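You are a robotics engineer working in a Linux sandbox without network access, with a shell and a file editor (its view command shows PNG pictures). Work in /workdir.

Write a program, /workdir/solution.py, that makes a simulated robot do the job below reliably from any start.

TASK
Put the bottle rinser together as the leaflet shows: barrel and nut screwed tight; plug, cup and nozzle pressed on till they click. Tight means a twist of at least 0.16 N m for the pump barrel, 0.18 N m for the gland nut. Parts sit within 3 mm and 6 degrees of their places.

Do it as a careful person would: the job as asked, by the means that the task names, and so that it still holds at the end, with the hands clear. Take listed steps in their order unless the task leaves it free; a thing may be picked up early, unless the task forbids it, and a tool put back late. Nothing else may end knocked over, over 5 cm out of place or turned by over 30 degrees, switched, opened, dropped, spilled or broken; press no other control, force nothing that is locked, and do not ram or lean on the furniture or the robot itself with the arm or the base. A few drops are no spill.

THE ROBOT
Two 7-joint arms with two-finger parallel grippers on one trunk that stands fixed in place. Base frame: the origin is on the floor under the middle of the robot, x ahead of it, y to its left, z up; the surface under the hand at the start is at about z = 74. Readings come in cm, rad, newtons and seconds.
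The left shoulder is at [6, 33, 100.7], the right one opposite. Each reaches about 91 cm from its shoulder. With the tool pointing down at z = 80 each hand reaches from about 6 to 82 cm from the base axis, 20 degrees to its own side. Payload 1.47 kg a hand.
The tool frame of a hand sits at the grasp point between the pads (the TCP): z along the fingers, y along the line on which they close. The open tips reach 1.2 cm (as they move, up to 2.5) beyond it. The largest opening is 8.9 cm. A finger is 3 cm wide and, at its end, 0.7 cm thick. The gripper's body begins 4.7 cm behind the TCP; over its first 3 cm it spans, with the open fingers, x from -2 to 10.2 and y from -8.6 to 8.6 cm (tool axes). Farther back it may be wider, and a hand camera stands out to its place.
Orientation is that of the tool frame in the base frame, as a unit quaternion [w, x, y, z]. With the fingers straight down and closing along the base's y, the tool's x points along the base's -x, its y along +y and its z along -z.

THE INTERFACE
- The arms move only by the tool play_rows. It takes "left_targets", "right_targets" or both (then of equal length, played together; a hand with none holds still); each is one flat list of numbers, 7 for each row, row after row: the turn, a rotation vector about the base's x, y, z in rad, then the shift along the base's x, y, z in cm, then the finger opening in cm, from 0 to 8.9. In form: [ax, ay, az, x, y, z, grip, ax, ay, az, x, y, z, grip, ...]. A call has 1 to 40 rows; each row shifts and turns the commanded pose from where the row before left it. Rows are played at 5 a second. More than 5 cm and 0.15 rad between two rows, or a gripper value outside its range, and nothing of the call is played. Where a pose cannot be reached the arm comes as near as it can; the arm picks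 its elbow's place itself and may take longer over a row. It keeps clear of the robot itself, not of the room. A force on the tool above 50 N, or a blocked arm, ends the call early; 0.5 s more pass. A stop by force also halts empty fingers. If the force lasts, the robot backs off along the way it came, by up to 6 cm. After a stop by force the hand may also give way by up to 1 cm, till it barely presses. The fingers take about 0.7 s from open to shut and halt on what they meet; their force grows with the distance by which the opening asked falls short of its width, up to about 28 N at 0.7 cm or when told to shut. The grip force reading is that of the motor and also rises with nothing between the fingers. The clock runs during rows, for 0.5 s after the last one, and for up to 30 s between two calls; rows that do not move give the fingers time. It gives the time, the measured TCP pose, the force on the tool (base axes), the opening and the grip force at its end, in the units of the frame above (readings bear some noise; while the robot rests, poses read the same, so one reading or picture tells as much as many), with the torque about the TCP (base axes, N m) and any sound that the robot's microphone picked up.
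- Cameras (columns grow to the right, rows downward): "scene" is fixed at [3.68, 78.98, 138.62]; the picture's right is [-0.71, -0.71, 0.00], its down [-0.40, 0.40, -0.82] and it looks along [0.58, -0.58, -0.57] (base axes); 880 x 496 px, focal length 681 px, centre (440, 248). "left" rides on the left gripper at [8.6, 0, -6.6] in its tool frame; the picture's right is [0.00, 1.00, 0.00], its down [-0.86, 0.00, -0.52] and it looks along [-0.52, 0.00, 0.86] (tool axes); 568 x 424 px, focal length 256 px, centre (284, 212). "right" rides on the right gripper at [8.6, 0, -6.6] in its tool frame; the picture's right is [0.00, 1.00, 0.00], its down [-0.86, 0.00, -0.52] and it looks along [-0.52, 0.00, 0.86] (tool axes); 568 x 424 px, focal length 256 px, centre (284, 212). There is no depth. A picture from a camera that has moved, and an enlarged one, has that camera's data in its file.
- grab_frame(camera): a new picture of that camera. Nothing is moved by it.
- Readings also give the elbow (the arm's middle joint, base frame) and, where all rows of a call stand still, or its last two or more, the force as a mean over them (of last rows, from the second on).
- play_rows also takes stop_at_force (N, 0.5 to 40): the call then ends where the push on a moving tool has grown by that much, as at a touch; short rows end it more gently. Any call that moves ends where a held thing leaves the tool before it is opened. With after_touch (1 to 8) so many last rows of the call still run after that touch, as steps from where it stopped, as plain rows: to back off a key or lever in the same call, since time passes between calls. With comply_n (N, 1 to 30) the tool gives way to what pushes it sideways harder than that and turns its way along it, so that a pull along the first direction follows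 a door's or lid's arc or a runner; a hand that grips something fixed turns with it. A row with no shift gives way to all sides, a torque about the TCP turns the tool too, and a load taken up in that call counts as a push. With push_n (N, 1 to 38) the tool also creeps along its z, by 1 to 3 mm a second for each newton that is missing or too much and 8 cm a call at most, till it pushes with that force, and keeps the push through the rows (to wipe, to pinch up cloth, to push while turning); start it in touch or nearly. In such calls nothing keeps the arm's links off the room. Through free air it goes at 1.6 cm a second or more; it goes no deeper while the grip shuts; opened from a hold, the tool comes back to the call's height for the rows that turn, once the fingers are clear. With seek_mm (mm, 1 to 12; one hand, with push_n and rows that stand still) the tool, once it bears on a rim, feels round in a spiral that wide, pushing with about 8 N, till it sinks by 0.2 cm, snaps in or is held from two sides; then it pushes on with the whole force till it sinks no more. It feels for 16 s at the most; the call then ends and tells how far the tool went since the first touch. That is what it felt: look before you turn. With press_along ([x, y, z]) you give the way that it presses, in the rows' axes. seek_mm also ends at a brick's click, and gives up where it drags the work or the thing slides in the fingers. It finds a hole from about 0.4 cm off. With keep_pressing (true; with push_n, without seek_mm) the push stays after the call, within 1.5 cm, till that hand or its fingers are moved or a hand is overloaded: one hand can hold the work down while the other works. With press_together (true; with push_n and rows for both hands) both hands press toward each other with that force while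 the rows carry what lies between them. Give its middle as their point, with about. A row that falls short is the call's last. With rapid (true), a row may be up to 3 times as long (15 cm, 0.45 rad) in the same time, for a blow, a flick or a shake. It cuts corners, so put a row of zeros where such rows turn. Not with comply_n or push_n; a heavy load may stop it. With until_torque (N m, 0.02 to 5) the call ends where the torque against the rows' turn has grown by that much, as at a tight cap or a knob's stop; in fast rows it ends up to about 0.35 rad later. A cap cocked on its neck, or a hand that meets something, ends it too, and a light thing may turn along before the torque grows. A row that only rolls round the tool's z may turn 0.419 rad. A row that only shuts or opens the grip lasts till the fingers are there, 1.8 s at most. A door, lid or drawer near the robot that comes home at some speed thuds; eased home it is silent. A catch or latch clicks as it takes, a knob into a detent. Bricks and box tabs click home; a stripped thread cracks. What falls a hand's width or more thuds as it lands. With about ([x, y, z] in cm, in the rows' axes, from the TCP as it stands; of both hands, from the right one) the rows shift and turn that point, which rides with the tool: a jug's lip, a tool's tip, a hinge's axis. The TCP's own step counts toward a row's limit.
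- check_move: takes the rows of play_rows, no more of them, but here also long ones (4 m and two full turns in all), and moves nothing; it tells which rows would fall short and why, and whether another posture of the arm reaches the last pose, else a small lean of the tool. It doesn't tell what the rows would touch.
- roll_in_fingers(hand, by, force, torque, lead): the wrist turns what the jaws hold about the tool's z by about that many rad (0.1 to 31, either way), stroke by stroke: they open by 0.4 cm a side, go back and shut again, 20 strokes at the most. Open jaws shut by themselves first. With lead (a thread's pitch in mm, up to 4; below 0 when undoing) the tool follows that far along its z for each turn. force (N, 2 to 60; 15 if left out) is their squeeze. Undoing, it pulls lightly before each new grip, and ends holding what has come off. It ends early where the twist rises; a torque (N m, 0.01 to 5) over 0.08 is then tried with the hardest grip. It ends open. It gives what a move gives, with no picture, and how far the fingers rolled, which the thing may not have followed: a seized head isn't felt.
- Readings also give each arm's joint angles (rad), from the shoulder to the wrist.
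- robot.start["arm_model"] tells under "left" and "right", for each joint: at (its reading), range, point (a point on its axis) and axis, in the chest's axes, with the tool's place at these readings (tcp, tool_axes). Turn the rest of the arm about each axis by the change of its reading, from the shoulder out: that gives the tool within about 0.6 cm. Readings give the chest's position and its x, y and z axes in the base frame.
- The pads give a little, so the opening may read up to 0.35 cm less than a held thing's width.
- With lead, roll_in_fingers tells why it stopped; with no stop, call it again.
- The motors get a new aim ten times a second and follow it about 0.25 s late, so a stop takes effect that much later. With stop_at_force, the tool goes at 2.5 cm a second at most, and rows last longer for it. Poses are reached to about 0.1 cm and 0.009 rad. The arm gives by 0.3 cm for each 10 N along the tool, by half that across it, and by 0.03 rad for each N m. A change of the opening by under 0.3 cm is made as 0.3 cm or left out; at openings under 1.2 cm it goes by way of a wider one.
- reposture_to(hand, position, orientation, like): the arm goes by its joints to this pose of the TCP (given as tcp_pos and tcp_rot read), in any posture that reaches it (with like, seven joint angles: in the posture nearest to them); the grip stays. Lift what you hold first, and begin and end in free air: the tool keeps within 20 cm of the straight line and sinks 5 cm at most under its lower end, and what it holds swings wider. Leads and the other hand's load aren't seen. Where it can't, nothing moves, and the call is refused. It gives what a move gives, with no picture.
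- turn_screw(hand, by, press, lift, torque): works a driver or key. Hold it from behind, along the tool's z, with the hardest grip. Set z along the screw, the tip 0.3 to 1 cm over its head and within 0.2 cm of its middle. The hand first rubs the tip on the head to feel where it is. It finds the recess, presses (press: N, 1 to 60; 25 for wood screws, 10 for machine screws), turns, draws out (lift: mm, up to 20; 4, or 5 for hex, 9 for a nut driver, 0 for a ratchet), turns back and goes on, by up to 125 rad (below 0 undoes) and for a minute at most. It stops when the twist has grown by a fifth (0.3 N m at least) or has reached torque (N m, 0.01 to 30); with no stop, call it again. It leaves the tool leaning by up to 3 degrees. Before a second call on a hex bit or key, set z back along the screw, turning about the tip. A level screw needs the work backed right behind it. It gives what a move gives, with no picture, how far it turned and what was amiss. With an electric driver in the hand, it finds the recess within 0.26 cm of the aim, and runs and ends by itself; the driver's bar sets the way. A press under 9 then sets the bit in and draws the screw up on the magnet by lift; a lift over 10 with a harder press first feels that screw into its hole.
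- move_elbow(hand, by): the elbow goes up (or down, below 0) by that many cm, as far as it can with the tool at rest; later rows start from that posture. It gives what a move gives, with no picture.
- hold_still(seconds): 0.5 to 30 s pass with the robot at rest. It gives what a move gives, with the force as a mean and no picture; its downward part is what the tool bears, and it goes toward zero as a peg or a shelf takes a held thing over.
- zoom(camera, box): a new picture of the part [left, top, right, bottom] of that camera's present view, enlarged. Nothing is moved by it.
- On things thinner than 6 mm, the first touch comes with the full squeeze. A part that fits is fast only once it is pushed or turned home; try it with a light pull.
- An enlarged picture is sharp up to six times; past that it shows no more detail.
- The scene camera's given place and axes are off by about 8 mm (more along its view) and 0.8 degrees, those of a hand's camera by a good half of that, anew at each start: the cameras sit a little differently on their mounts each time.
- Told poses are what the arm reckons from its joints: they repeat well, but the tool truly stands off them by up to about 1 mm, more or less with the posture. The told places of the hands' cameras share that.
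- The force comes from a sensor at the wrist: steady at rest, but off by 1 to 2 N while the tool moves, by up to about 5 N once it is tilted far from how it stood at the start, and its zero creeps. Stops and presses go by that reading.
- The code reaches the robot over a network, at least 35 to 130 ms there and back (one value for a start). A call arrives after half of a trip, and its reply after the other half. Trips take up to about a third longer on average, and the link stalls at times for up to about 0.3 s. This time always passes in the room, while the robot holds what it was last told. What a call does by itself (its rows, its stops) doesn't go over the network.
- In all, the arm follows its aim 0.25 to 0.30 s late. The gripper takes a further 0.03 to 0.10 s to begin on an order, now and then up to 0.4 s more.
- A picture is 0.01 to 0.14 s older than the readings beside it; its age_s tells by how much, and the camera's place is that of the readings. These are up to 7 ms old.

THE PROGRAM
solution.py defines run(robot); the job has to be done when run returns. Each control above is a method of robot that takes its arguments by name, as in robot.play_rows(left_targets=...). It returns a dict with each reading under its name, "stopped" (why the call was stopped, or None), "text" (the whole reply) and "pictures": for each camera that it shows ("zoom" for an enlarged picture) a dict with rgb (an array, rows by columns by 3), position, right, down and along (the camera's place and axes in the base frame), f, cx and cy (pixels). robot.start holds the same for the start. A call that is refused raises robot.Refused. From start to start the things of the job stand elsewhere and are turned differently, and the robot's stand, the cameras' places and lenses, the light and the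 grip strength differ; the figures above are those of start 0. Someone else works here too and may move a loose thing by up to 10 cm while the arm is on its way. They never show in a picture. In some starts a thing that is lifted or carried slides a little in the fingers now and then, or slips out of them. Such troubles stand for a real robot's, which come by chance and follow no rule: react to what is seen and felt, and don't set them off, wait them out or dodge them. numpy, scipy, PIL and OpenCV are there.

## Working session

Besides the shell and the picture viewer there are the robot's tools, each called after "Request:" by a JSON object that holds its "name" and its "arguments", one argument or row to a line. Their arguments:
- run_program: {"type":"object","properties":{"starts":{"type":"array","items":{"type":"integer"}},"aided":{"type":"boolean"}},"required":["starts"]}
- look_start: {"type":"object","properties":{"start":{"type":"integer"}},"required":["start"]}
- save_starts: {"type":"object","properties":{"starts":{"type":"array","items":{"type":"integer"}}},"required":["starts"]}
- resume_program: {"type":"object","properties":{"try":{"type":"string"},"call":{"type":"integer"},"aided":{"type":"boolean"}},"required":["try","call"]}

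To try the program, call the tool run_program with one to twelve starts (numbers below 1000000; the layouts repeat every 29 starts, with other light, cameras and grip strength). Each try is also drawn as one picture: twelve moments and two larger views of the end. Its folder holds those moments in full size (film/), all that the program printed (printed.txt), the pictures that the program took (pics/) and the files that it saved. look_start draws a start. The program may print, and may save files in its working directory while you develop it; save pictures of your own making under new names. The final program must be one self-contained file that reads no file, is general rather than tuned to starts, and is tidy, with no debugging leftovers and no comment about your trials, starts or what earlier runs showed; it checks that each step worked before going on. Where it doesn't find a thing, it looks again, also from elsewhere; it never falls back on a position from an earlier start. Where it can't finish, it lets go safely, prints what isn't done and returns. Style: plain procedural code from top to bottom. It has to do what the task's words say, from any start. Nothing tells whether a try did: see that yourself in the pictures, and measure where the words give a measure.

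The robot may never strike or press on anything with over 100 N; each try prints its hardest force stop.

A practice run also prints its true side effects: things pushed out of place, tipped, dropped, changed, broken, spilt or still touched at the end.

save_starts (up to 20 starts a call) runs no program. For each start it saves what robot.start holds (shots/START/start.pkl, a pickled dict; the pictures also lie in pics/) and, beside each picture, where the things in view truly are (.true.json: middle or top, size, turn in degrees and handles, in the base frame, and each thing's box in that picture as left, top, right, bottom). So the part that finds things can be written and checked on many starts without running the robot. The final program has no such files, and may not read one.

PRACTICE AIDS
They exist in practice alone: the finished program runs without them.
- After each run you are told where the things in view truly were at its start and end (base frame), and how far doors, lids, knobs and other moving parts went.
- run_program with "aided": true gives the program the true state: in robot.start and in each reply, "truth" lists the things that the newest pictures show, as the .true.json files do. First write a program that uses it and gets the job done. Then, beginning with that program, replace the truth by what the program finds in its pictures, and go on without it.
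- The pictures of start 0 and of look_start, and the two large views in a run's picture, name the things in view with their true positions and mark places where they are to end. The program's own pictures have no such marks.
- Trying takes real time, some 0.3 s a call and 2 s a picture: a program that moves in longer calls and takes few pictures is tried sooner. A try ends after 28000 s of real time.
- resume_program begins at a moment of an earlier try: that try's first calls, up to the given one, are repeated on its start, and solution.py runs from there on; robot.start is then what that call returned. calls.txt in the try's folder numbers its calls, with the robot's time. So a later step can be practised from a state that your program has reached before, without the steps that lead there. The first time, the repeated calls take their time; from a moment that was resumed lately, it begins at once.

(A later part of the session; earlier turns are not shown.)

```bash
cd /workdir && cat src/h_job*
```

```text
# ---------------------------------------------------------------- fitting a part

# What guides each part in, then heights of the part's foot over the table: just above the guide,
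# how far it is lowered, below which it has entered, and where it ends up.
SEATS = {"strainer": ("bowl", 1.65, 0.6, 1.02, 0.8), "plug": ("drain", 2.0, 0.9, 1.88, 0.85),
         "seal": ("bowl", 3.6, 3.2, 3.5, 1.35), "barrel": ("bowl", 3.55, 2.5, 3.05, 1.87),
         "ball": ("barrel", 10.0, 9.2, 9.75, 2.9), "spring": ("barrel", 9.7, 6.5, 8.8, 3.15),
         "plunger": ("barrel", 9.7, 7.6, 9.2, 7.68), "bush": ("plunger", 17.5, 8.8, 16.4, 8.76),
         "nut": ("bush", 10.3, 9.45, 9.65, 8.51), "grid": ("nut", 10.0, 5.2, 5.8, 5.45),
         "cup": ("plunger", 17.5, 12.2, 16.4, 12.45), "nozzle": ("plunger", 17.5, 16.2, 17.33, 16.15)}
SCREWED, LEAD, THREAD = ("barrel", "nut"), 0.3, 0.85
ASIDES = [0.075 * np.sqrt(k) * heading(np.pi + 2.4 * (k - 1))[:2] for k in range(11)]


def fitted_pose(name):
    return shifted(rig.bowl, rig.drain + 0.8 * UP if name == "drain" else rig.fitted[name])


def over_seat(name, height):
    return rig.bowl[:3, 3] + (rig.drain if name == "plug" else 0) + height * UP


def stack_top():
    return max([3.2] + [shift[2] + height_of(name) for name, shift in rig.fitted.items() if name != "bowl"])


def align(hand, goal, point, within=0.03):
    """Brings a point of the tool exactly over its place; a hop each time frees the joints."""
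    aim = goal
    for count in range(10):
        go(hand, [shifted(aim, 0.4 * UP), aim][count == 0:], 1.0)
        rest(hand)
        off = (carry(tool_pose(hand), point) - carry(goal, point)) * [1, 1, 0]
        if np.linalg.norm(off) < within + 0.003 * count:
            break
        aim = shifted(rig.aim[hand], (aim - rig.aim[hand])[:3, 3] - 0.4 * off)


def fitting_pose(hand, name):
    """A good pose of the tool with the held part over its seat."""
    held, options, joints = rig.held[hand][1], [], joints_of(hand)
    yaws = [(0, yaw) for yaw in YAWS]
    if name == "plug":
        azimuth = np.arctan2(rig.drain[1], rig.drain[0])
        yaws = [(3 * abs(off) + 0.4 * flip, azimuth + off + flip * np.pi)
                for off in (0, -0.12, 0.12, -0.24, 0.24) for flip in (0, 1)]
    for price, yaw in yaws:
        tool = upright_over(held, over_seat(name, SEATS[name][1]), pointing_down((0, 0, 0), yaw))
        options.append((price + effort(hand, tool), tool))

    def turning(tool):
        posture = posture_for(hand, tool)
        return None if posture is None else 0.05 * abs(posture[6] - joints[6])

    for tool, in cheapest_first(options, turning):
        return tool
    raise Trouble(f"the {hand} hand can't reach the seat of the {name}")


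def see_guide(hand, name):
    """The middle of what guides the held part into its seat."""
    guide = SEATS[name][0]
    pose, others = fitted_pose(guide), things(guide) + [(name, held_pose(hand))]
    if guide == "bowl":
        return pose[:3, 3]
    view = zoom_on(hand, pose[:3, 3] + UP * (height_of(guide) - 0.3), 1.2 + min(radius_of(guide), 2))
    ahead = unit((pose - view.camera)[:3, 3] * [1, 1, 0])
    starts = [(0, (0.2, 0.1, 0.05, 0.03))] + [(k / 10, (0.05, 0.03)) for k in range(-2, 3)]
    fits = [fit(guide, shifted(pose, off * ahead), [view], reaches, (0.2, 0.2) + (1e-4,) * 4, others=others)
            for off, reaches in starts]
    scores = [agreement(guide, seen, view, others) for seen in fits]
    return np.array([*(fits[np.argmax(scores)] if max(scores) > 0.3 else pose)[:2, 3], TABLE])


def hover(hand, name):
    """Holds the part over the rinser and looks at both."""
    tool = fitting_pose(hand, name)
    for _ in range(3):
        before = rig.bowl
        travel(hand, upright_over(rig.held[hand][1], over_seat(name, stack_top() + 5), tool))
        rest(hand)
        see_held(hand)
        if name != "grid":
            see_bowl(hand)
        if np.linalg.norm(rig.bowl - before) < 1.5:
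            break


def has_caught(hand, name):
    """Whether a part that seems to stand too high is on its thread, so that the bowl rises with it."""
    down = rig.aim[hand]
    go(hand, [shifted(down, UP)], 0.4)
    rest(hand)
    view, others = close_up(hand, "bowl", rig.bowl, 0), things("bowl") + [(name, held_pose(hand))]
    poses = [fit("bowl", shifted(rig.bowl, lift * UP), [view], (0.3, 0.15, 0.07), UPRIGHT, others=others)
             for lift in (0, 1)]
    caught = max(poses, key=lambda pose: agreement("bowl", pose, view, others))[2, 3] > TABLE + 0.5
    if caught:
        lower(hand, down, 0.2)
    return caught


def enter(hand, name, aside):
    """Lowers the held part into its seat, this far aside in the tool's axes; tells if it went in."""
    _, entry, bottom, entered, _ = SEATS[name]
    hover(hand, name)
    held = rig.held[hand][1]
    goal = upright_over(held, see_guide(hand, name) + entry * UP, rig.aim[hand])
    goal = shifted(goal, unit(goal[:3, :2].T * [1, 1, 0]).T @ aside)
    go(hand, [shifted(goal, UP * (rig.aim[hand] - goal)[2, 3])])
    if not move(hand, goal, 0.5, stop_at_force=4)["stopped"]:
        align(hand, goal, held[:3, 3])
        move(hand, shifted(rig.aim[hand], UP * (bottom - entry)), 0.25 if entry - bottom < 3 else 0.4,
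             stop_at_force=3)
    rest(hand)
    return held_pose(hand)[2, 3] < TABLE + entered or name in SCREWED and has_caught(hand, name)


def put_on(name, pressed=False):
    """Fetches the part and gets it into its seat; gives the hand, which still holds it."""
    hand, presses = fetch(name), 0
    for aside in ASIDES[:3 if name == "cup" else None]:
        if enter(hand, name, aside):
            presses += 1
            if not pressed or press(hand, name) or name == "cup" or presses > 2:
                return hand
    raise Trouble(f"the {name} won't go in")


def count_as_fitted(name):
    height = SEATS[name][4] + (THREAD if name in SCREWED else 0)
    rig.fitted[name] = over_seat(name, height) - rig.bowl[:3, 3]


def leave(hand):
    """Lets go of a part that is in its seat."""
    name = rig.held[hand][0]
    count_as_fitted(name)
    release(hand, 2.7 if name == "plug" else openings_for(name)[0], 2)


def unfit(name, why):
    """Counts the part as loose again, so that it is looked for and fitted anew."""
    rig.loose[name] = fitted_pose(name)
    del rig.fitted[name]
    raise Trouble(why)


def inspect(name, guesses):
    """Looks at a fitted part from two sides; gives its pose against the bowl, if it is there."""
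    hand, tools = two_looks(name, shifted(rig.bowl, guesses[0][:3, 3]), 14 + 1.4 * size_of(name))
    views, of_bowl = [], []
    for tool in tools:
        look_from(hand, tool)
        of_bowl.append(see_bowl(hand))
        views.append(close_up(hand, name, shifted(rig.bowl, guesses[0][:3, 3]), 1.5))
    bowl = fit("bowl", rig.bowl, of_bowl, (0.1, 0.05), UPRIGHT, others=things("bowl"))
    rig.bowl, others = frame([*bowl[:2, 3], TABLE]), things(name)
    reaches, slack = (0.25, 0.12, 0.06, 0.04), (0.3, 0.3, 0.4, 0.1, 0.1, 1e-4)
    poses = [fit(name, bowl @ guess, views, reaches, slack, others=others) for guess in guesses]
    upright = fit(name, bowl @ guesses[0], views, reaches[:3], slack[:3] + (1e-4,) * 3, others=others)
    poses += [fit(name, start, views, reaches[2:], slack, others=others)
              for start in (upright, bowl @ guesses[0])]
    scores = [np.mean([agreement(name, pose, view, others) for view in views]) for pose in poses]
    return inverse(bowl) @ poses[np.argmax(scores)] if max(scores) > 0.3 else None


def seat_guesses(name, *heights):
    return [frame(over_seat(name, height) - rig.bowl[:3, 3]) for height in (SEATS[name][4], *heights)]


def is_seated(name, pose):
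    """Whether a pose against the bowl is the part's seat; if so, it is noted."""
    if pose is None:
        return False
    off = pose[:3, 3] - seat_guesses(name)[0][:3, 3]
    leeway = 0.45 if name in rig.clicked else 0.24
    if np.linalg.norm(off[:2]) > leeway or abs(off[2]) > 0.22 or tilt_of(pose) > 0.075:
        return False
    rig.fitted[name] = pose[:3, 3]
    return True


def lay_in(name):
    """A part that only has to be laid or slid in."""
    if name not in rig.fitted:
        leave(put_on(name))
    if not is_seated(name, inspect(name, seat_guesses(name, SEATS[name][4] + 0.55))):
        unfit(name, f"the {name} doesn't sit right")


def point_fingers(opening, tips, yaws):
    """Brings the working hand's finger tips just over a place; gives the hand and its pose there."""
    hand = rig.working or "right"
    for yaw in yaws:
        tool = pointing_down(tips + UP * tip_reach(opening), yaw)
        if posture_for(hand, tool) is not None:
            travel(hand, shifted(tool, UP * 1.5), opening)
            align(hand, rig.aim[hand], [0, 0, 2.5], 0.06)
            return hand, tool
    raise Trouble(f"the {hand} hand can't reach into the bowl")


def lay_in_seal(name):
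    """The seal is dropped over the boss; if it hangs askew, its high side is brushed down.

    Once it is all round the boss, the barrel takes it down the rest of the way.
    """
    if name not in rig.fitted:
        leave(put_on(name))
    askew = [frame(height * UP - 0.11 * way, tipped(rise * UP - 0.55 * way))
             for way in CIRCLE[::3] for height, rise in ((2.69, 0.81), (2.3, 1.4))]
    for count in range(4):
        pose = inspect(name, seat_guesses(name) + askew)
        if pose is None or np.linalg.norm(pose[:2, 3]) > 0.8:
            break
        if is_seated(name, pose) or count == 3 or points_of(name, pose)[:, 2].max() < 3.3:
            return
        high = -unit(pose[:3, 2] * [1, 1, 0])
        azimuth = np.arctan2(high[1], high[0])
        hand, tool = point_fingers(0, over_seat(name, 3.33) - 2 * high, (azimuth, azimuth + np.pi))
        move(hand, tool, 0.5, stop_at_force=3)
        move(hand, shifted(tool, 1.8 * high), 0.3, stop_at_force=3)
    unfit(name, "the seal is not round the boss")


def look_down_barrel():
    hand = rig.working or "right"
    away = rig.bowl[:3, 3] - shoulder_of(hand)
    tool = pointing_down((0, 0, 0), np.arctan2(away[1], away[0]) + np.pi / 2 * SIDE[hand])
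    look_from(hand, shifted(tool, fitted_pose("barrel")[:3, 3] + 21 * UP - (tool @ rig.mount[hand])[:3, 3]))
    return zoom_on(hand, over_seat("barrel", 8), 1.8)


def drop_in(name):
    """The ball and the spring vanish in the barrel, so they are looked for down its bore."""
    if name not in rig.fitted:
        leave(put_on(name))
    view = look_down_barrel()
    if not shows_in_bore(view, name):
        unfit(name, f"the {name} is not in the barrel")


def shows_in_bore(view, name):
    """The ball shows as a grey disc on the red boss, the spring as a bright ring high up."""
    picture, signs = log_colours(view, 1.5), []

    def colours(radii, height):
        points = fitted_pose("barrel")[:3, 3] + off + np.array(radii)[:, None, None] * CIRCLE
        points[..., 2] = TABLE + height
        return sample(picture, project(view, points))

    for off in np.r_[[0 * UP], 0.1 * CIRCLE[::4], 0.2 * CIRCLE[::2]]:
        if name == "ball":
            redness = [np.median(colours(radii, 3.4) @ [1, -1, 0]) for radii in ((0.3, 0.5), (0.8, 0.9))]
            signs.append((redness[1] - redness[0]) / 0.25)
        else:
            light = colours(np.arange(0.85, 1.2, 0.015), 7.55)[..., 1]
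            darkest = np.maximum(np.minimum.accumulate(light), np.minimum.accumulate(light[::-1])[::-1])
            signs.append(np.median((light - darkest).max(axis=0)) / 0.6)
    return max(signs) > 1


# ---------------------------------------------------------------- pressing and screwing

def downward(hand):
    """The way to press; it leans a little, as the arm gives under the load."""
    return (-UP - 0.2 * unit((rig.bowl[:3, 3] - shoulder_of(hand)) * [1, 1, 0])).tolist()


def press(hand, name):
    """Pushes down harder and harder and then eases off; tells whether the part clicked."""
    idle, clicks = rest(hand)[2], rig.clicks
    for force in (12, 17, 22, 27):
        if rig.clicks == clicks:
            play(hand, still_rows(hand, 5), push_n=force, press_along=downward(hand))
    if rig.clicks > clicks:
        rig.clicked.add(name)
    for _ in range(12):
        load = rest(hand)[2] - idle
        if load < 2.5:
            break
        move(hand, shifted(rig.aim[hand], UP * max(0.03 * load, 0.3)))
    return name in rig.clicked


def press_on(name):
    """A part that has to click; if it didn't in the grip, the finger tips press on its top."""
    if name not in rig.fitted:
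        leave(put_on(name, pressed=True))
    for _ in range(3):
        pose = inspect(name, seat_guesses(name, SEATS[name][4] + 0.65))
        if name in rig.clicked and is_seated(name, pose):
            return
        if pose is None or tilt_of(pose) > 0.2:
            break
        if np.linalg.norm((pose - seat_guesses(name)[0])[:2, 3]) > 0.35:
            break
        rig.fitted[name] = pose[:3, 3]
        azimuth = np.arctan2(rig.drain[1], rig.drain[0])
        hand, tool = point_fingers(4.4 if name == "cup" else 0,
                                   carry(rig.bowl @ pose, height_of(name) * UP), (azimuth, azimuth + np.pi))
        move(hand, shifted(tool, -0.4 * UP), 0.3, stop_at_force=3)
        if not press(hand, name) and is_seated(name, pose):
            rig.clicked.add(name)
    if name in rig.clicked:
        raise Trouble(f"the {name} clicked but isn't seen in its seat")
    unfit(name, f"the {name} did not click in")


def orbit(hand, name, angle, lead=0.0):
    """Rows that take the tool round a fitted part's axis, sinking by the lead at each turn."""
    count, axis = int(abs(angle) / 0.135) + 1, fitted_pose(name)
    return rows_through(hand, [axis @ frame(UP * lead * a / (2 * np.pi), turn(UP * a)) @ inverse(axis)
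                               @ rig.aim[hand] for a in angle * np.arange(1, count + 1) / count], 3)


def twist_on(hand, name):
    force = rest(hand)
    lever = (tool_pose(hand) - fitted_pose(name))[:3, 3] / 100
    return rig.reading[hand + "_torque"][2] + np.cross(lever, force)[2]


def tighten(hand, name):
    """Twists the part home while pressing down, so that the table holds the bowl.

    Gives the twist that was reached.
    """
    twists = [twist_on(hand, name)]
    set_grip(hand, 0)
    play(hand, still_rows(hand, 3), push_n=11, press_along=downward(hand))
    for push in [11] * 5 + [13] * 3 + [15] * 2:
        angle = 0.13 if twists[-1] - twists[0] < 0.08 else 0.04
        play(hand, orbit(hand, name, -angle) + still_rows(hand, 1), push_n=push, press_along=downward(hand))
        twists.append(twist_on(hand, name))
        if twists[-1] - twists[0] > 0.27:
            break
    set_grip(hand, openings_for(name)[0])
    return max(twists) - max(twists[0], twist_on(hand, name))


def turning_pose(hand, name):
    """The tool's pose at the start of a stroke; round the nut it leans, to miss the plunger."""
    held = hold_of(name, -0.32, 0.75, -0.9, 0.45) if name == "nut" else fitting_holds(name)[0][1]
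    away = fitted_pose(name)[:3, 3] - shoulder_of(hand)
    yaw = np.arctan2(away[1], away[0]) - np.pi + 2
    return fitted_pose(name) @ frame(axes=turn(UP * yaw)) @ inverse(held)


def see_screwed(hand, name):
    """Measures how high a part stands on its thread."""
    see_bowl(hand)
    pose, others = fitted_pose(name), things(name)
    view = close_up(hand, name, pose)
    poses = [fit(name, shifted(pose, UP * off), [view], (0.2, 0.1, 0.05), (0.1, 0.1, 0.4, 0.02, 0.02, 1e-4),
                 others=others) for off in (0, 0.4, -0.4)]
    scores = [agreement(name, pose, view, others) for pose in poses]
    if max(scores) < 0.3 or tilt_of(poses[np.argmax(scores)]) > 0.1:
        if rig.fitted[name][2] > SEATS[name][4] + 0.65:
            unfit(name, f"the {name} is not on its thread")
        raise Trouble(f"the {name} isn't seen on its thread")
    rig.fitted[name] = middle_of(name, poses[np.argmax(scores)]) - UP * height_of(name) / 2 - rig.bowl[:3, 3]


def screw_on(name):
    """Runs the part down its thread stroke by stroke, and tightens it."""
    wide, seat = openings_for(name)[0], SEATS[name][4]
    if name not in rig.fitted:
        hand = put_on(name)
        if name == "barrel":
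            rig.fitted[name] = (held_pose(hand) - rig.bowl)[:3, 3]
            play(hand, orbit(hand, name, -1.0, LEAD), until_torque=0.08)
        leave(hand)
    hand, stalls = rig.working or "right", 0
    tool = turning_pose(hand, name)
    travel(hand, shifted(tool, UP * (stack_top() + 1 - rig.fitted[name][2])), wide)
    rest(hand)
    see_screwed(hand, name)
    for _ in range(16):
        tool = turning_pose(hand, name)
        if move(hand, tool, 0.5, stop_at_force=5)["stopped"]:
            raise Trouble(f"the fingers met something on their way round the {name}")
        align(hand, tool, carry(inverse(tool), middle_of(name, fitted_pose(name))), 0.05)
        if rig.fitted[name][2] < seat + (0.06, 0.22, 0.3, 0.4)[min(stalls, 3)]:
            twist = tighten(hand, name)
            if twist > 0.22:
                return see_screwed(hand, name)
            stalls *= twist > 0.1
        else:
            set_grip(hand, 0)
            stopped = play(hand, orbit(hand, name, -4, LEAD), until_torque=0.08)["stopped"]
            stalls = stalls + 1 if stopped else 0
            set_grip(hand, wide)
        turned = turn_vector(tool[:3, :3] @ rig.aim[hand][:3, :3].T)[2]
        play(hand, orbit(hand, name, (turned + 1) % (2 * np.pi) - 1))
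        rest(hand)
        see_screwed(hand, name)
    raise Trouble(f"the {name} won't tighten")


# ---------------------------------------------------------------- the job

def begin(robot):
    start = robot.start
    rig.robot, rig.reading = robot, dict(start)
    rig.chest = frame(start["chest position"], np.array(start["chest axes"]).T)
    rig.arms = {hand: {key: np.array(value, float) for key, value in start["arm_model"][hand].items()}
                for hand in HANDS}
    rig.mount, rig.focal, rig.picture_size, rig.aim, rig.aim_weight = {}, {}, {}, {}, {}
    for hand in HANDS:
        picture = start["pictures"][hand]
        camera = camera_pose(picture)
        rig.mount[hand] = inverse(frame(start[hand + "_tcp_pos"], camera[:3, :3] @ CAMERA_AXES.T)) @ camera
        rig.focal[hand], rig.picture_size[hand] = picture["f"], np.array(picture["rgb"].shape[1::-1])
        reset_aim(hand)
    rig.grip, rig.held, rig.working = dict.fromkeys(HANDS, OPEN), dict.fromkeys(HANDS), None
    rig.loose, rig.fitted, rig.clicked, rig.clicks, rig.surveys = {}, {}, set(), 0, 0
    rig.ground = np.full(MAP_SHAPE, TABLE, np.float32)
    rig.chance = np.random.default_rng(0)


def get_ready():
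    """Looks over the table, calibrates both hand cameras on the bowl and finds everything."""
    for hand in HANDS:
        reposture(hand, parking_pose(hand), posture_for(hand, parking_pose(hand)))
    views = survey()
    find_furniture(views)
    rig.loose["bowl"] = find_bowl(views)
    for hand in ("right", "left"):
        rig.loose["bowl"] = calibrate(hand, rig.loose["bowl"], 4)
        remount(hand, rig.mount[hand], views)
    find_furniture(views)
    find_parts(views)


def find_drain(views):
    places = [shifted(rig.bowl, 5.39 * heading(angle) + 0.8 * UP) for angle in np.arange(0, 6.28, 0.09)]
    others = [("bowl", rig.bowl)]
    scores = [sum(agreement("drain", fit("drain", place, [view], (0.15,), SETTLED), view, others)
                  for view in views[:2]) for place in places]
    drain = fit("drain", places[np.argmax(scores)], views, (0.2, 0.1, 0.05), SETTLED, others=others)
    if max(agreement("drain", drain, view, others) for view in views) < 0.35:
        raise Trouble("the drain is not seen in the bowl")
    rig.drain = (drain - rig.bowl)[:3, 3] * [1, 1, 0]


def set_up_bowl(name):
    """Brings the bowl to a free place where both hands can work all round it."""
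    if name not in rig.fitted:
        hand = fetch(name)
        spots = np.array([(x, y, TABLE) for x in (35, 36, 37, 38) for y in range(-8, 11)])
        room = room_round(spots, name) - 0.1 * np.abs(spots - [37, 1, TABLE]).sum(axis=1)
        put_down(hand, upright_over(rig.held[hand][1], spots[room.argmax()], rig.aim[hand]))
        rig.bowl, rig.fitted[name] = frame([*rig.loose.pop(name)[:2, 3], TABLE]), np.zeros(3)
    for hand in (rig.working, *(other for other in HANDS if other != rig.working)):
        rig.bowl = frame([*calibrate(hand, rig.bowl, 6)[:2, 3], TABLE])
    hand, tools = two_looks(name, rig.bowl, 24)
    views = []
    for tool in tools:
        look_from(hand, tool)
        views.append(see_bowl(hand))
    find_drain(views)


STEPS = (("bowl", set_up_bowl), ("strainer", lay_in), ("plug", press_on), ("seal", lay_in_seal),
         ("barrel", screw_on), ("ball", drop_in), ("spring", drop_in), ("plunger", lay_in),
         ("bush", lay_in), ("nut", screw_on), ("grid", lay_in), ("cup", press_on), ("nozzle", press_on))


def note_fall(hand):
    """Notes where a part that has left the fingers is to be looked for: in its seat, or below them."""
    name, pose = rig.held[hand][0], held_pose(hand)
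    rig.held[hand] = None
    if name != "bowl" and np.linalg.norm((pose[:3, 3] - over_seat(name, 0))[:2]) < 2.5:
        count_as_fitted(name)
    else:
        rig.loose[name] = shifted(pose, UP * (floor_under(pose[:3, 3]) - lowest_of(name, pose)))


def is_carrying(hand):
    return rig.held[hand] and opening_of(hand) > rig.grip[hand] + 0.2


def set_aside(hand):
    """Puts the held part on a free spot; if none is reached, lowers it where it is."""
    name, held = rig.held[hand]
    now = np.arctan2(rig.aim[hand][2, 0], -rig.aim[hand][2, 2])
    places = chain(*(places_for(name, hand, held, lean) for lean in (pitch_of(held), now)))
    for place in islice(places, 0, 5, 4):
        try:
            put_down(hand, place)
        except (Trouble, rig.robot.Refused):
            rest(hand, 1)
            reset_aim(hand)
        if not is_carrying(hand):
            return
    lower(hand, shifted(rig.aim[hand], UP * (TABLE - lowest_of(name, held_pose(hand)))), 0)


def free_hands():
    """After a mishap: puts down what is still held, lets go and lifts the hand clear."""
    hand = rig.working
    if hand is None:
        return
    rest(hand, 1)
    reset_aim(hand)
    if is_carrying(hand):
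        set_aside(hand)
    if rig.held[hand]:
        note_fall(hand)
    if rig.grip[hand] < opening_of(hand) - 0.15:
        set_grip(hand, opening_of(hand) + 1)
    for _ in range(2):
        move(hand, shifted(rig.aim[hand], UP * max(TABLE + 12 - rig.aim[hand][2, 3], 0)), 2)


def persist(step, *arguments):
    """Tries a step again after each mishap; tells whether it was done in the end."""
    for mishaps in range(10):
        rig.mishaps = mishaps
        try:
            step(*arguments)
            return True
        except (Trouble, rig.robot.Refused) as trouble:
            print(trouble)
            free_hands()
            if isinstance(trouble, Lost):
                break
    return False


def run(robot):
    begin(robot)
    left = list(STEPS)
    if persist(get_ready):
        while left and persist(left[0][1], left[0][0]):
            del left[0]
    if rig.working:
        persist(park, rig.working)
    print("Not fitted: " + ", ".join(name for name, _ in left) if left else "The rinser is together.")
```

```bash
cd /workdir && cat tmp/res.py; echo ------; cat dev/tools.py; echo ------; cat dev/trace.py
```

```text
def run(robot):
    vars(rig).update(_pk.load(__import__('gzip').open('/workdir/runs/061_start128/ck_seal.pkl'))); rig.robot=robot
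    rig.reading=dict(robot.start); h='left'; reset_aim(h); rig.grip[h]=0; rig.working=h; rig.mishaps=0
    now,j0=tool_pose(h),joints_of(h); yaw=np.arctan2(-now[1,0],-now[0,0]); pk=parking_pose(h)
    C={'low like':(now,posture_for(h,shifted(now,-15*UP))),'same':now,'up8':shifted(now,8*UP),'down':pointing_down(now[:3,3],yaw),'out':shifted(now,[10,8,0]),
       'outdown':pointing_down(now[:3,3]+[10,8,0],yaw),'park':pk,'parkturn':frame(now[:3,3],pk[:3,:3]),'front':pointing_down([48,25,104],0),'front2':pointing_down([48,25,104],yaw),'lower':shifted(now,-6*UP)}
    for k,c in C.items():
        pose,j=c if isinstance(c,tuple) else (c,posture_for(h,c))
        if j is None: log(k,'no posture'); continue
        try: reposture(h,pose,j); log(k,'ok',joints_of(h))
        except robot.Refused as e: log(k,'refused',j); continue
        for way in ([(now,j0)],[(now,posture_for(h,now)),(now,j0)]):
            try:
                for p,jj in way: reposture(h,p,jj)
                break
            except robot.Refused: log('   back refused')
        if abs(joints_of(h)-j0).max()>0.2: log('   not back',joints_of(h))
------

# ======================== development helpers
import pickle as _pk, time as _tm, os as _os, re as _re
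from PIL import Image as _Im
np.set_printoptions(precision=3,suppress=True,linewidth=200)
_LOG=[]
def log(*a):
    t=rig.reading.get('time',0) if hasattr(rig,'reading') else 0
    with open('log.txt','a') as f: f.write(' '.join(map(str,(f'[{t:.0f}s #{getattr(rig,"ncall",0)}]',*a)))+'\n')
def overlay(view,items,name=None):
    im=view.rgb.copy()
    for it in items:
        P,_=edges_in(view,*it)
        for u in project(view,P): cv2.circle(im,(int(u[0]*16),int(u[1]*16)),10,(0,255,255),-1,cv2.LINE_AA,4)
    if name: _Im.fromarray(im).save(name+'.jpg',quality=90)
    return im
def keep(view,name):
    d=dict(vars(view)); d['blurred']={}; _pk.dump(d,open(name+'.pkl','wb'))
def loadview(f): return SimpleNamespace(**_pk.load(open(f,'rb')))
def brief(r,h):
    ex=[l for l in r['text'].split('\n') if not l.startswith(('chest','left_','right_','time','left joints','right joints'))]
    return f"{h} p{np.array(r[h+'_tcp_pos'])} F{r.get(h+'_mean force',r[h+'_contact_force'])} M{r[h+'_torque']} gap {r[h+'_finger_gap']} {r[h+'_finger_force']} "+' | '.join(ex)
def sheet(ims,path,cols=3,scale=1):
    ims=[cv2.resize(i,(int(568*scale),int(424*scale)),interpolation=cv2.INTER_AREA) for i in ims]
    while len(ims)%cols: ims.append(np.zeros_like(ims[0]))
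    _Im.fromarray(np.vstack([np.hstack(ims[j:j+cols]) for j in range(0,len(ims),cols)])).save(path)
------

# ======================== development tracer
import traceback as _tb
cv2.setNumThreads(1)
_N={'rinser bowl':'bowl','strainer ring':'strainer','seal ring':'seal','valve ball':'ball','guide bush':'bush','drip grid':'grid','drain plug':'plug','pump barrel':'barrel','gland nut':'nut','bottle cup':'cup','spray nozzle':'nozzle'}
TR={}; _SH=[]; _LAST=[]; _AG=[]
def _f(x,n=2): return '['+' '.join(f'{v:.{n}f}' for v in np.ravel(x))+']'
def _P(T): return 'None' if T is None else f'{_f(T[:3,3])} t{np.degrees(tilt_of(T)):.1f}'
def _err(n,T): return f' err{_f(middle_of(n,T)-TR[n]["centre"])} tt{TR[n]["tilt"]}' if n in TR and T is not None else ''
def shot(v,items,label):
    im=overlay(v,items); im=cv2.resize(im,(378,282),interpolation=cv2.INTER_AREA); cv2.putText(im,f'{rig.ncall} {label}',(4,16),0,0.5,(255,255,0),1,cv2.LINE_AA)
    _os.makedirs('dbg',exist_ok=True); _Im.fromarray(im).save(f'dbg/{rig.ncall:04d}_{len(_SH)%10}_{label.replace(" ","_")}.jpg',quality=85); _SH.append(0)
def _wrap(name):
    def deco(w):
        f=globals()[name]; globals()[name]=lambda *a,**k:w(f,*a,**k)
    return deco
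@_wrap('call')
def _(f,control,**a):
    rig.ncall=getattr(rig,'ncall',0)+1; r=f(control,**a)
    if isinstance(r.get('truth'),list):
        for t in r['truth']: TR[_N.get(t['name'],t['name'])]=t
    h=a.get('hand') or ('left' if 'left_targets' in a else 'right' if 'right_targets' in a else None)
    ex=[l for l in r['text'].split('\n') if l.startswith(('heard','stopped')) or 'short' in l]
    if h and getattr(rig,'_v',0): log('      .',control,h,_f(r[h+'_tcp_pos']),r[h+'_finger_gap'],r[h+'_finger_force'],_f(r[h+'_contact_force'],1),TR.get('seal',{}).get('centre'))
    if h and (ex or control=='reposture_to'): log('      ',control,h,{k:v for k,v in a.items() if k in('push_n','stop_at_force','until_torque')},_f(r[h+'_tcp_pos']),' | '.join(ex).replace('; the commanded pose is now the measured one','').replace('the force on the tool changed by as much as was asked','touch')[:200])
    return r
@_wrap('zoom_on')
def _(f,*a): v=f(*a); _LAST.append(v); del _LAST[:-6]; return v
@_wrap('agreement')
def _(f,*a): s=f(*a); _AG.append((s,a)); del _AG[:-60]; return s
@_wrap('travel')
def _(f,hand,goal,*a):
    f(hand,goal,*a); j=posture_for(hand,goal); d=joints_of(hand)-j; e=difference(tool_pose(hand),goal)
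    if abs(d[[4,6]]).max()>0.7 or np.linalg.norm(e[3:])>0.4 or np.linalg.norm(e[:3])>0.03: log('      posture',hand,_f(joints_of(hand),1),'planned',_f(j,1),'off',_f(e))
@_wrap('calibrate')
def _(f,hand,bowl,count):
    m=rig.mount[hand]
    try: b=f(hand,bowl,count)
    finally: log('  calib',hand,_f(difference(rig.mount[hand],m)*np.repeat([57.3,1],3)),'agree',_f([s for s,_ in _AG[-count:]]))
    log('    bowl',_P(b)+_err('bowl',b)); return b
@_wrap('find_parts')
def _(f,views):
    t=_tm.process_time(); f(views); log(f'  parts {_tm.process_time()-t:.0f}s',' '.join(f'{n}{_f(middle_of(n,p)[:2],0)}'+(f'!{np.linalg.norm(middle_of(n,p)-TR[n]["centre"]):.1f}' if n in TR and np.linalg.norm(middle_of(n,p)-TR[n]["centre"])>1 else '') for n,p in rig.loose.items()),'missing',[n for n in COLOURS if n not in rig.loose and n not in rig.fitted])
    _pk.dump([{**vars(v),'blurred':{}} for v in views],open(f'survey{rig.surveys}.pkl','wb')) if rig.surveys>1 else None
_LOC=[]
@_wrap('locate')
def _(f,n,vs): r=f(n,vs); _LOC[:]=[r,vs]; return r
@_wrap('look_closely')
def _(f,n,g):
    vs=f(n,g); p=rig.loose[n] if vs else None
    log('  look',n,_P(p)+_err(n,p),'scores',_f([s for s,_ in _LOC[0][:3]]))
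    for v in _LOC[1]: shot(v,[(n,p)] if vs else [],'look '+n)
    if not vs: _pk.dump([{**vars(v),'blurred':{}} for v in _LOC[1]],open(f'miss{rig.ncall}.pkl','wb'))
    return vs
@_wrap('take')
def _(f,n,hand,held,tool,views):
    log('  take',n,hand,f'pitch {pitch_of(held):.2f} lean {np.degrees(np.arccos(-tool[2,2].clip(-1,1))):.0f} roll {np.degrees(tool[2,1]):.0f} clear {clearance(tool,openings_for(n)[0],obstacles(n)):.2f}',_f(held[:3,3])); f(n,hand,held,tool,views)
@_wrap('lift_out')
def _(f,n,p): r=f(n,p); log('  lift out',n,_P(p),r); return r
@_wrap('is_held')
def _(f,hand):
    n,h0=rig.held[hand]; _AG.clear()
    try: return f(hand)
    finally:
        h=rig.held[hand][1]
        if _AG: s,a=max(_AG,key=lambda x:x[0]); shot(a[2],[(n,a[1])],'held '+n)
        log('    held',n,'gap',opening_of(hand),rig.reading[hand+'_finger_force'],'moved',_f(middle_of(n,h)-middle_of(n,h0)),f'{np.degrees(pitch_of(h)-pitch_of(h0)):.1f}deg agree',_f([s for s,_ in _AG]))
@_wrap('put_down')
def _(f,hand,place): n=rig.held[hand][0]; f(hand,place); log('  put down',n,_P(rig.loose[n]),f'low {lowest_of(n,rig.loose[n]):.2f}')
@_wrap('hover')
def _(f,hand,n):
    b=rig.bowl; _AG.clear(); f(hand,n); log('    hover',n,'bowl moved',_f((rig.bowl-b)[:2,3]),f'{_AG[-1][0]:.2f}' if _AG else '')
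@_wrap('see_guide')
def _(f,hand,n):
    _AG.clear(); m=f(hand,n); rig._mid=m
    if _AG: s,a=max(_AG,key=lambda x:x[0]); shot(a[2],[(a[0],a[1],a[3])],'guide '+n); log('    guide',n,_f((m-over_seat(n,0))[:2]),_f([s for s,_ in _AG]))
    return m
@_wrap('enter')
def _(f,h,n,aside): r=f(h,n,aside); log('  enter',n,aside,r,_P(shifted(held_pose(h),-rig._mid)),'F',_f(rig.reading[h+'_mean force'],1)); return r
@_wrap('shift_seal')
def _(f,p):
    log('  shift seal',_P(p)); r=f(p); log('  shifted seal',r,_P(rig.loose['seal'])); return r
@_wrap('make_room')
def _(f,n): log('  make room',n,neighbours_of(n,rig.loose[n])); return f(n)
@_wrap('note_fall')
def _(f,h): n=rig.held[h][0]; p=held_pose(h); f(h); log('  fell',n,_P(p),'fitted' if n in rig.fitted else 'loose')
@_wrap('align')
def _(f,hand,goal,point,*a):
    c=rig.ncall; f(hand,goal,point,*a); e=np.linalg.norm((carry(tool_pose(hand),point)-carry(goal,point))[:2])
    if rig.ncall-c>10 or e>0.06: log('      align',(rig.ncall-c)//2,f'{e:.3f}')
@_wrap('inspect')
def _(f,n,g):
    p=f(n,g); ag=_AG[-2*len(g):]; k=int(np.argmax([ag[2*i][0]+ag[2*i+1][0] for i in range(len(g))]))
    for s,a in ag[2*k:2*k+2]: shot(a[2],[(n,a[1],a[3])],'check '+n)
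    log('  inspect',n,_P(p and None if False else (None if p is None else shifted(p,-(rig.drain if n=='plug' else 0*UP)))),_f([s for s,_ in ag[2*k:2*k+2]]),'true',_f(np.array(TR[n]['centre'])-TR['bowl']['centre']+[0,0,3-height_of(n)/2],1) if n in TR and 'bowl' in TR else ''); return p
@_wrap('see_screwed')
def _(f,hand,n):
    try: f(hand,n)
    finally:
        s,a=max(_AG[-3:],key=lambda x:x[0]); log('    screwed',n,_f(rig.fitted.get(n,0)),f't{np.degrees(tilt_of(a[1])):.1f} {s:.2f}',_f(rig.bowl[:2,3])); shot(a[2],[(a[0],a[1],a[3])],'screw '+n)
_TW=[]; _TZ=[]
@_wrap('twist_on')
def _(f,*a): t=f(*a); _TW.append(t); _TZ.append(tool_pose(a[0])[2,3]); return t
@_wrap('tighten')
def _(f,*a): _TW.clear(); _TZ.clear(); t=f(*a); log('  tighten',f'{t:.2f}',_f(np.array(_TW)-_TW[0]),'z',_f(np.array(_TZ)-_TZ[0],1)); return t
@_wrap('press')
def _(f,h,n): z=tool_pose(h)[2,3]; r=f(h,n); log('  press',r,f'{tool_pose(h)[2,3]-z:.2f}'); return r
@_wrap('shows_in_bore')
def _(f,v,n): r=f(v,n); shot(v,[],'bore '+n); _pk.dump(({**vars(v),'blurred':{}},rig.bowl),open(f'bore_{n}_{rig.ncall}.pkl','wb')); log('  bore',n,r); return r
@_wrap('find_drain')
def _(f,views): f(views); log('  drain',_f(rig.drain),f'{np.linalg.norm(rig.drain):.2f}',_f([s for s,_ in _AG[-2:]]))
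def print(*a): log('!!',*a); __builtins__['print'](*a) if isinstance(__builtins__,dict) else __builtins__.print(*a)
_SKIP=('robot','reading','ncall')
@_wrap('persist')
def _(f,step,*a):
    log('==',step.__name__,*a,f'cpu {_tm.process_time():.0f}')
    if a and step is not park: _pk.dump({k:(v.astype(np.float16) if k=='ground' and False else v) for k,v in vars(rig).items() if k not in('robot',) and k!='reading'}|{'reading':{k:v for k,v in rig.reading.items() if k!='pictures'}},__import__('gzip').open(f'ck_{a[0]}.pkl','wb',1))
    return f(step,*a)
_run=run
def run(robot):
    global STEPS
    try:
        if globals().get('RESUME'):
            d,n=RESUME; vars(rig).update(_pk.load(__import__('gzip').open(f'/workdir/runs/{d}/ck_{n}.pkl'))); rig.robot=robot
            steps=list(STEPS)[[s for s,_ in STEPS].index(n):]
            for s,fn in steps:
                if not persist(fn,s) or s==globals().get('UNTIL'): break
        else:
            if globals().get('UNTIL'): STEPS=STEPS[:[s for s,_ in STEPS].index(UNTIL)+1]
            _run(robot)
    except Exception: log('CRASH',_tb.format_exc()); raise
    log('END',f'cpu {_tm.process_time():.0f}')
@_wrap('has_caught')
def _(f,h,n): _AG.clear(); r=f(h,n); log('  caught',n,r,_f([s for s,_ in _AG]),_f([a[1][2,3] for _,a in _AG])); return r
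```

```bash
cd /workdir && cat src/a_head.py src/b_arm.py
```

```text
"""Puts the bottle rinser together in the order of its leaflet.

Lengths are in cm, angles in rad, forces in N. A pose is a 4 x 4 matrix; a part's pose has its
origin in the middle of its foot and its z along its axis.
"""
import heapq
from functools import cache
from itertools import chain, islice, permutations
from types import SimpleNamespace

import cv2
import numpy as np
from scipy.spatial.transform import Rotation

HANDS = ("left", "right")
SIDE = {"left": 1, "right": -1}
UP = np.array([0.0, 0.0, 1.0])
OPEN = 8.9
TABLE = 74.0
CAMERA_AXES = Rotation.from_euler("zy", [90, -31.146], degrees=True).as_matrix()

# Sections of the parts as (radius, height), running counter-clockwise round the material.
SECTIONS = {
    "bowl": [(0, 0), (.5, 0), (.5, .3), (7.3, .3), (7.78, .8), (8.68, 5.7), (8.98, 5.7), (8.98, 6), (8.38, 6),
             (7.45, 1.0), (7.2, .8), (2.2, .8), (2.2, 1.22), (2.07, 1.35), (1.09, 1.35),
             (1.09, 3.15), (1.03, 3.2), (0, 2.8)],
    "drain": [(.6, 0), (1, 0), (1, .8), (.7, .8), (.6, .7)],
    "strainer": [(2.305, 0), (2.695, 0), (2.695, 2.4), (2.305, 2.4)],
    "plug": [(0, 0), (.48, 0), (.565, .1), (.565, .7), (.898, .7), (.898, 2.29), (.82, 2.37),
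             (0, 2.37)],
    "seal": [(1.193, 0), (1.798, 0), (1.798, .45), (1.745, .5), (1.193, .5)],
    "barrel": [(1.16, 0), (1.71, 0), (1.71, 2.3), (1.71, 6.22), (1.42, 6.22), (1.42, 7.5),
               (1.27, 7.5), (1.16, 7.39)],
    "ball": [(.7 * np.sin(a), .7 - .7 * np.cos(a)) for a in np.linspace(0, np.pi, 7)],
    "spring": [(.9, 0), (1.075, 0), (1.075, 4.5), (.9, 4.5)],
    "plunger": [(0, 0), (1.11, 0), (1.11, .87), (.598, .87), (.598, 4.7), (.445, 4.7),
                (.445, 9.38), (.32, 9.48), (0, 9.48)],
    "bush": [(.665, 0), (1.112, 0), (1.112, .6), (1.456, .6), (1.456, .81), (1.405, .86),
             (.905, .86), (.905, 2.13), (.855, 2.18), (.665, 2.18)],
    "nut": [(1.69, 0), (2.05, 0), (2.103, 1.53), (2.05, 1.58), (.975, 1.58), (.975, 1.23),
            (1.57, 1.23), (1.57, .19)],
    "grid": [(7.56, 0), (8.2, 0), (8.2, .6), (8.96, .6), (8.96, .93), (7.56, .93)],
    "hub": [(2.34, .6), (2.75, .6), (2.75, 2.38), (2.34, 2.38)],
    "cup": [(.49, 0), (.955, 0), (.955, 1.2), (2.703, 2.41), (2.703, 3.62), (2.446, 3.62),
            (2.446, 2.58), (.49, 1.41)],
    "nozzle": [(0, 0), (.853, 0), (.853, 1.77), (.4, 2.6), (.149, 2.6), (0, 2.6)],
}
SECTIONS = {name: np.array(s + s[:1], float).round(4) for name, s in SECTIONS.items()}

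COLOURS = {"bowl": "red", "cup": "red", "seal": "orange", "plunger": "yellow", "bush": "green",
           "strainer": "blue", "nut": "blue", "plug": "black", "nozzle": "black", "grid": "white",
           "barrel": "white", "spring": "steel", "ball": "steel"}
BOARDS = {"pump board": (28, 25), "grid board": (29, 22)}
# The boards' pegs and rings as (x, y, radius, height, radius of the hole).
PEGS = {"pump board": [(10, 8.5, 1, 1.15, 0), (10, 0, 1.61, .85, 1.2), (10, -8.5, .4, 1.4, 0),
                       (0, 8.5, .3, .5, 0), (-10, 8.5, 1.03, .5, .63), (-10, 0, 1, .1, .6),
                       (-10, -8.5, .66, 1.4, 0)],
        "grid board": [(-10.85, -5, .93, .7, 0)]}
LEAFLET = np.array([(13.4, -21, 26.5), (0, -21, 0), (0, 21, 0), (13.4, 21, 26.5)])

rig = SimpleNamespace()
inverse = np.linalg.inv


class Trouble(Exception):
    """A step did not work out."""


class Lost(Trouble):
    """A part is gone, so trying again is of no use."""


def things(but=None):
    """The parts whose places are known, as (name, pose)."""
    fitted = [(name, shifted(rig.bowl, shift)) for name, shift in rig.fitted.items()]
    return [(name, pose) for name, pose in [*rig.loose.items(), *fitted] if name != but]


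# ---------------------------------------------------------------- geometry

def unit(vectors):
    return vectors / np.maximum(np.linalg.norm(vectors, axis=-1, keepdims=True), 1e-9)


def turn(vector):
    return cv2.Rodrigues(np.array(vector, float))[0]


def turn_vector(axes):
    return Rotation.from_matrix(axes).as_rotvec()


def frame(position=(0, 0, 0), axes=np.eye(3)):
    pose = np.eye(4)
    pose[:3, :3], pose[:3, 3] = axes, position
    return pose


def carry(pose, points):
    """Points given in the pose's frame, in the frame that the pose is given in."""
    return np.asarray(points, float) @ pose[:3, :3].T + pose[:3, 3]


def shifted(pose, shift):
    return frame(pose[:3, 3] + shift, pose[:3, :3])


def heading(azimuth):
    return np.array([np.cos(azimuth), np.sin(azimuth), 0.0])


def tipped(axis):
    """The shortest turn that takes the vertical to this axis."""
    hinge = np.cross(UP, axis) + [1e-8, 0, 0]
    return turn(hinge / np.linalg.norm(hinge) * np.arccos(np.clip(axis[2], -1, 1)))


def tilt_of(pose):
    return np.arccos(np.clip(pose[2, 2], -1, 1))


@cache
def height_of(name):
    return SECTIONS["hub" if name == "grid" else name][:, 1].max()


def radius_of(name):
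    return SECTIONS[name][:, 0].max()


@cache
def size_of(name):
    """The radius of a ball round the part."""
    return np.hypot(radius_of(name), height_of(name) / 2)


@cache
def surface_of(name, spacing):
    """Points all over the part, in its own frame."""
    section, rings = SECTIONS[name], []
    if name == "grid":
        section = np.r_[section[:-1], [(2.75, 0.93)], SECTIONS["hub"][2:]]
    for start, end in zip(section, section[1:]):
        count = int(np.linalg.norm(end - start) / spacing) + 1
        for radius, height in np.linspace(start, end, count, endpoint=False):
            angles = np.linspace(0, 2 * np.pi, int(6.3 * radius / spacing) + 1, endpoint=False)
            rings.append(np.c_[radius * np.cos(angles), radius * np.sin(angles), 0 * angles + height])
    return np.concatenate(rings)


def rim_of(board):
    return np.array([(1, 1, 0), (-1, 1, 0), (-1, -1, 0), (1, -1, 0), (1, 1, 0)]) * [*BOARDS[board], 0] / 2


def middle_of(name, pose):
    return carry(pose, UP * height_of(name) / 2)


def lowest_of(name, pose):
    radii, heights = SECTIONS[name].T
    return pose[2, 3] + (heights * pose[2, 2] - radii * np.sin(tilt_of(pose))).min()


def pointing_down(position, yaw, pitch=0.0):
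    """A tool pose with the fingers down; at yaw 0 the camera is on the robot's side."""
    return frame(position, turn(UP * yaw) @ turn([0, np.pi + pitch, 0]))


def tip_reach(opening):
    """How far the finger tips stand beyond the TCP; they swing on a parallel linkage."""
    return np.sqrt(5.5 ** 2 - (opening / 2 - 0.9) ** 2) - 3.0


def finger_boxes(opening):
    """Both fingers' pads, backs and links as (low corner, high corner) in the tool frame."""
    side, tip = opening / 2, tip_reach(opening)
    one = np.array([[(-1.5, side, tip - 3.9), (1.5, side + 0.7, tip)],
                    [(-0.9, side + 0.7, tip - 3.9), (0.9, side + 1.25, tip - 0.6)],
                    [(-1.6, side, -4.7), (1.6, side + 1.6, tip - 3.7)],
                    [(-1.6, side, -8.0), (1.6, 5.6 + 0.34 * opening, min(tip - 5.6, -3.6))]])
    return np.concatenate([one, np.sort(one * [1, -1, 1], axis=1)])


# ---------------------------------------------------------------- arms

def call(control, **arguments):
    reply = getattr(rig.robot, control)(**arguments)
    rig.reading.update(reply)
    rig.clicks += "snap" in reply["text"]
    return reply


def tool_pose(hand):
    w, x, y, z = rig.reading[hand + "_tcp_rot"]
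    return frame(rig.reading[hand + "_tcp_pos"], Rotation.from_quat([x, y, z, w]).as_matrix())


def opening_of(hand):
    return rig.reading[hand + "_finger_gap"]


def joints_of(hand):
    return np.array(rig.reading[hand + "_joint angles"])


def shoulder_of(hand):
    return carry(rig.chest, rig.arms[hand]["point"][0])


def arm_pose(hand, joints):
    """The tool's pose, and a point on and the direction of each joint's axis."""
    arm = rig.arms[hand]
    axes, origin = rig.chest[:3, :3], rig.chest[:3, 3]
    points, directions = [], []
    for point, axis, change in zip(arm["point"], arm["axis"], joints - arm["at"]):
        points.append(origin + axes @ point)
        directions.append(axes @ axis)
        axes = axes @ turn(axis * change)
        origin = points[-1] - axes @ point
    tool = frame(origin + axes @ arm["tcp"], axes @ arm["tool_axes"].T)
    return tool, np.array(points), np.array(directions)


def flange_of(hand, tool):
    """The way from the shoulder to the wrist."""
    return tool[:3, 3] - 24.7 * tool[:3, 2] - shoulder_of(hand)


def within_reach(hand, tool):
    return np.linalg.norm(flange_of(hand, tool)) < 73


def posture_for(hand, goal):
    """Joint angles with the elbow up that reach the goal with room to spare, or None."""
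    arm = rig.arms[hand]
    sense = np.sign(arm["axis"][0][2])
    flange = flange_of(hand, goal)
    if not within_reach(hand, goal):
        return None
    joints = np.array([sense * np.arctan2(flange[1], flange[0]), 0.4, 0, 1.6, 0, 1.1, 0])
    axes = arm_pose(hand, joints)[0][:3, :3]
    joints[6] = sense * np.arctan2(goal[:3, 0] @ axes[:, 1], goal[:3, 0] @ axes[:, 0])
    for _ in range(30):
        tool, points, directions = arm_pose(hand, joints)
        error = np.r_[goal[:3, 3] - tool[:3, 3], 20 * turn_vector(goal[:3, :3] @ tool[:3, :3].T)]
        if np.abs(error).max() < 0.02:
            break
        slopes = np.r_[np.cross(directions, tool[:3, 3] - points).T, 20 * directions.T]
        eased = slopes * [1, 1, 0.02, 1, 0.2, 1, 1]
        step = eased.T @ np.linalg.solve(slopes @ eased.T + 0.1 * np.eye(6), error)
        joints += step * min(1, 0.4 / max(np.abs(step).max(), 1e-9))
    else:
        return None
    joints[6] = (joints[6] + np.pi) % (2 * np.pi) - np.pi
    spare = np.minimum(joints - arm["range"][:, 0], arm["range"][:, 1] - joints)
    if spare.min() < 0.15 or joints[3] < 0.7 or abs(joints[4]) > 1.9:
        return None
    return joints


def difference(pose, other):
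    """The turn and the shift that take the other pose to this one."""
    return np.r_[turn_vector(pose[:3, :3] @ other[:3, :3].T), pose[:3, 3] - other[:3, 3]]


def after_row(pose, row):
    return frame(pose[:3, 3] + row[3:6], turn(row[:3]) @ pose[:3, :3])


def rows_through(hand, poses, step):
    rows, last = [], rig.aim[hand]
    for pose in poses:
        change = difference(pose, last)
        count = max(np.linalg.norm(change[3:]) / step, np.linalg.norm(change[:3]) / 0.14, 1)
        count = int(np.ceil(count))
        rows += [np.r_[change / count, rig.grip[hand]]] * count
        last = pose
    return rows


def reset_aim(hand):
    rig.aim[hand], rig.aim_weight[hand] = tool_pose(hand), 0.5


def play(hand, rows, **options):
    """Plays rows of one hand and keeps track of the pose that the arm aims at."""
    for first in range(0, len(rows), 40):
        batch = rows[first:first + 40]
        reply = call("play_rows", **{hand + "_targets": np.ravel(batch).tolist()}, **options)
        for row in batch:
            rig.aim[hand] = after_row(rig.aim[hand], row)
        off = np.linalg.norm(difference(tool_pose(hand), rig.aim[hand]) * np.repeat([15, 1], 3))
        if reply["stopped"] or "push_n" in options or off > 0.7:
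            reset_aim(hand)
        if reply["stopped"]:
            break
    return reply


def move(hand, goal, step=3.5, **options):
    return play(hand, rows_through(hand, [goal], step), **options)


def rest(hand, seconds=0.5):
    """Lets the arm settle; gives the force on the tool. The readings refine the arm's aim."""
    force = np.array(call("hold_still", seconds=seconds)[hand + "_mean force"])
    rig.aim_weight[hand] = min(rig.aim_weight[hand] + 1, 4)
    off = difference(tool_pose(hand), rig.aim[hand])
    rig.aim[hand] = after_row(rig.aim[hand], off / rig.aim_weight[hand])
    return force


def still_rows(hand, count):
    return [np.r_[np.zeros(6), rig.grip[hand]]] * count


def set_grip(hand, opening):
    rig.grip[hand] = float(np.clip(opening, 0, OPEN))
    return play(hand, still_rows(hand, 2))


def reposture(hand, goal, joints):
    x, y, z, w = Rotation.from_matrix(goal[:3, :3]).as_quat().tolist()
    call("reposture_to", hand=hand, position=goal[:3, 3].tolist(), orientation=[w, x, y, z],
         like=joints.tolist())
    reset_aim(hand)
```

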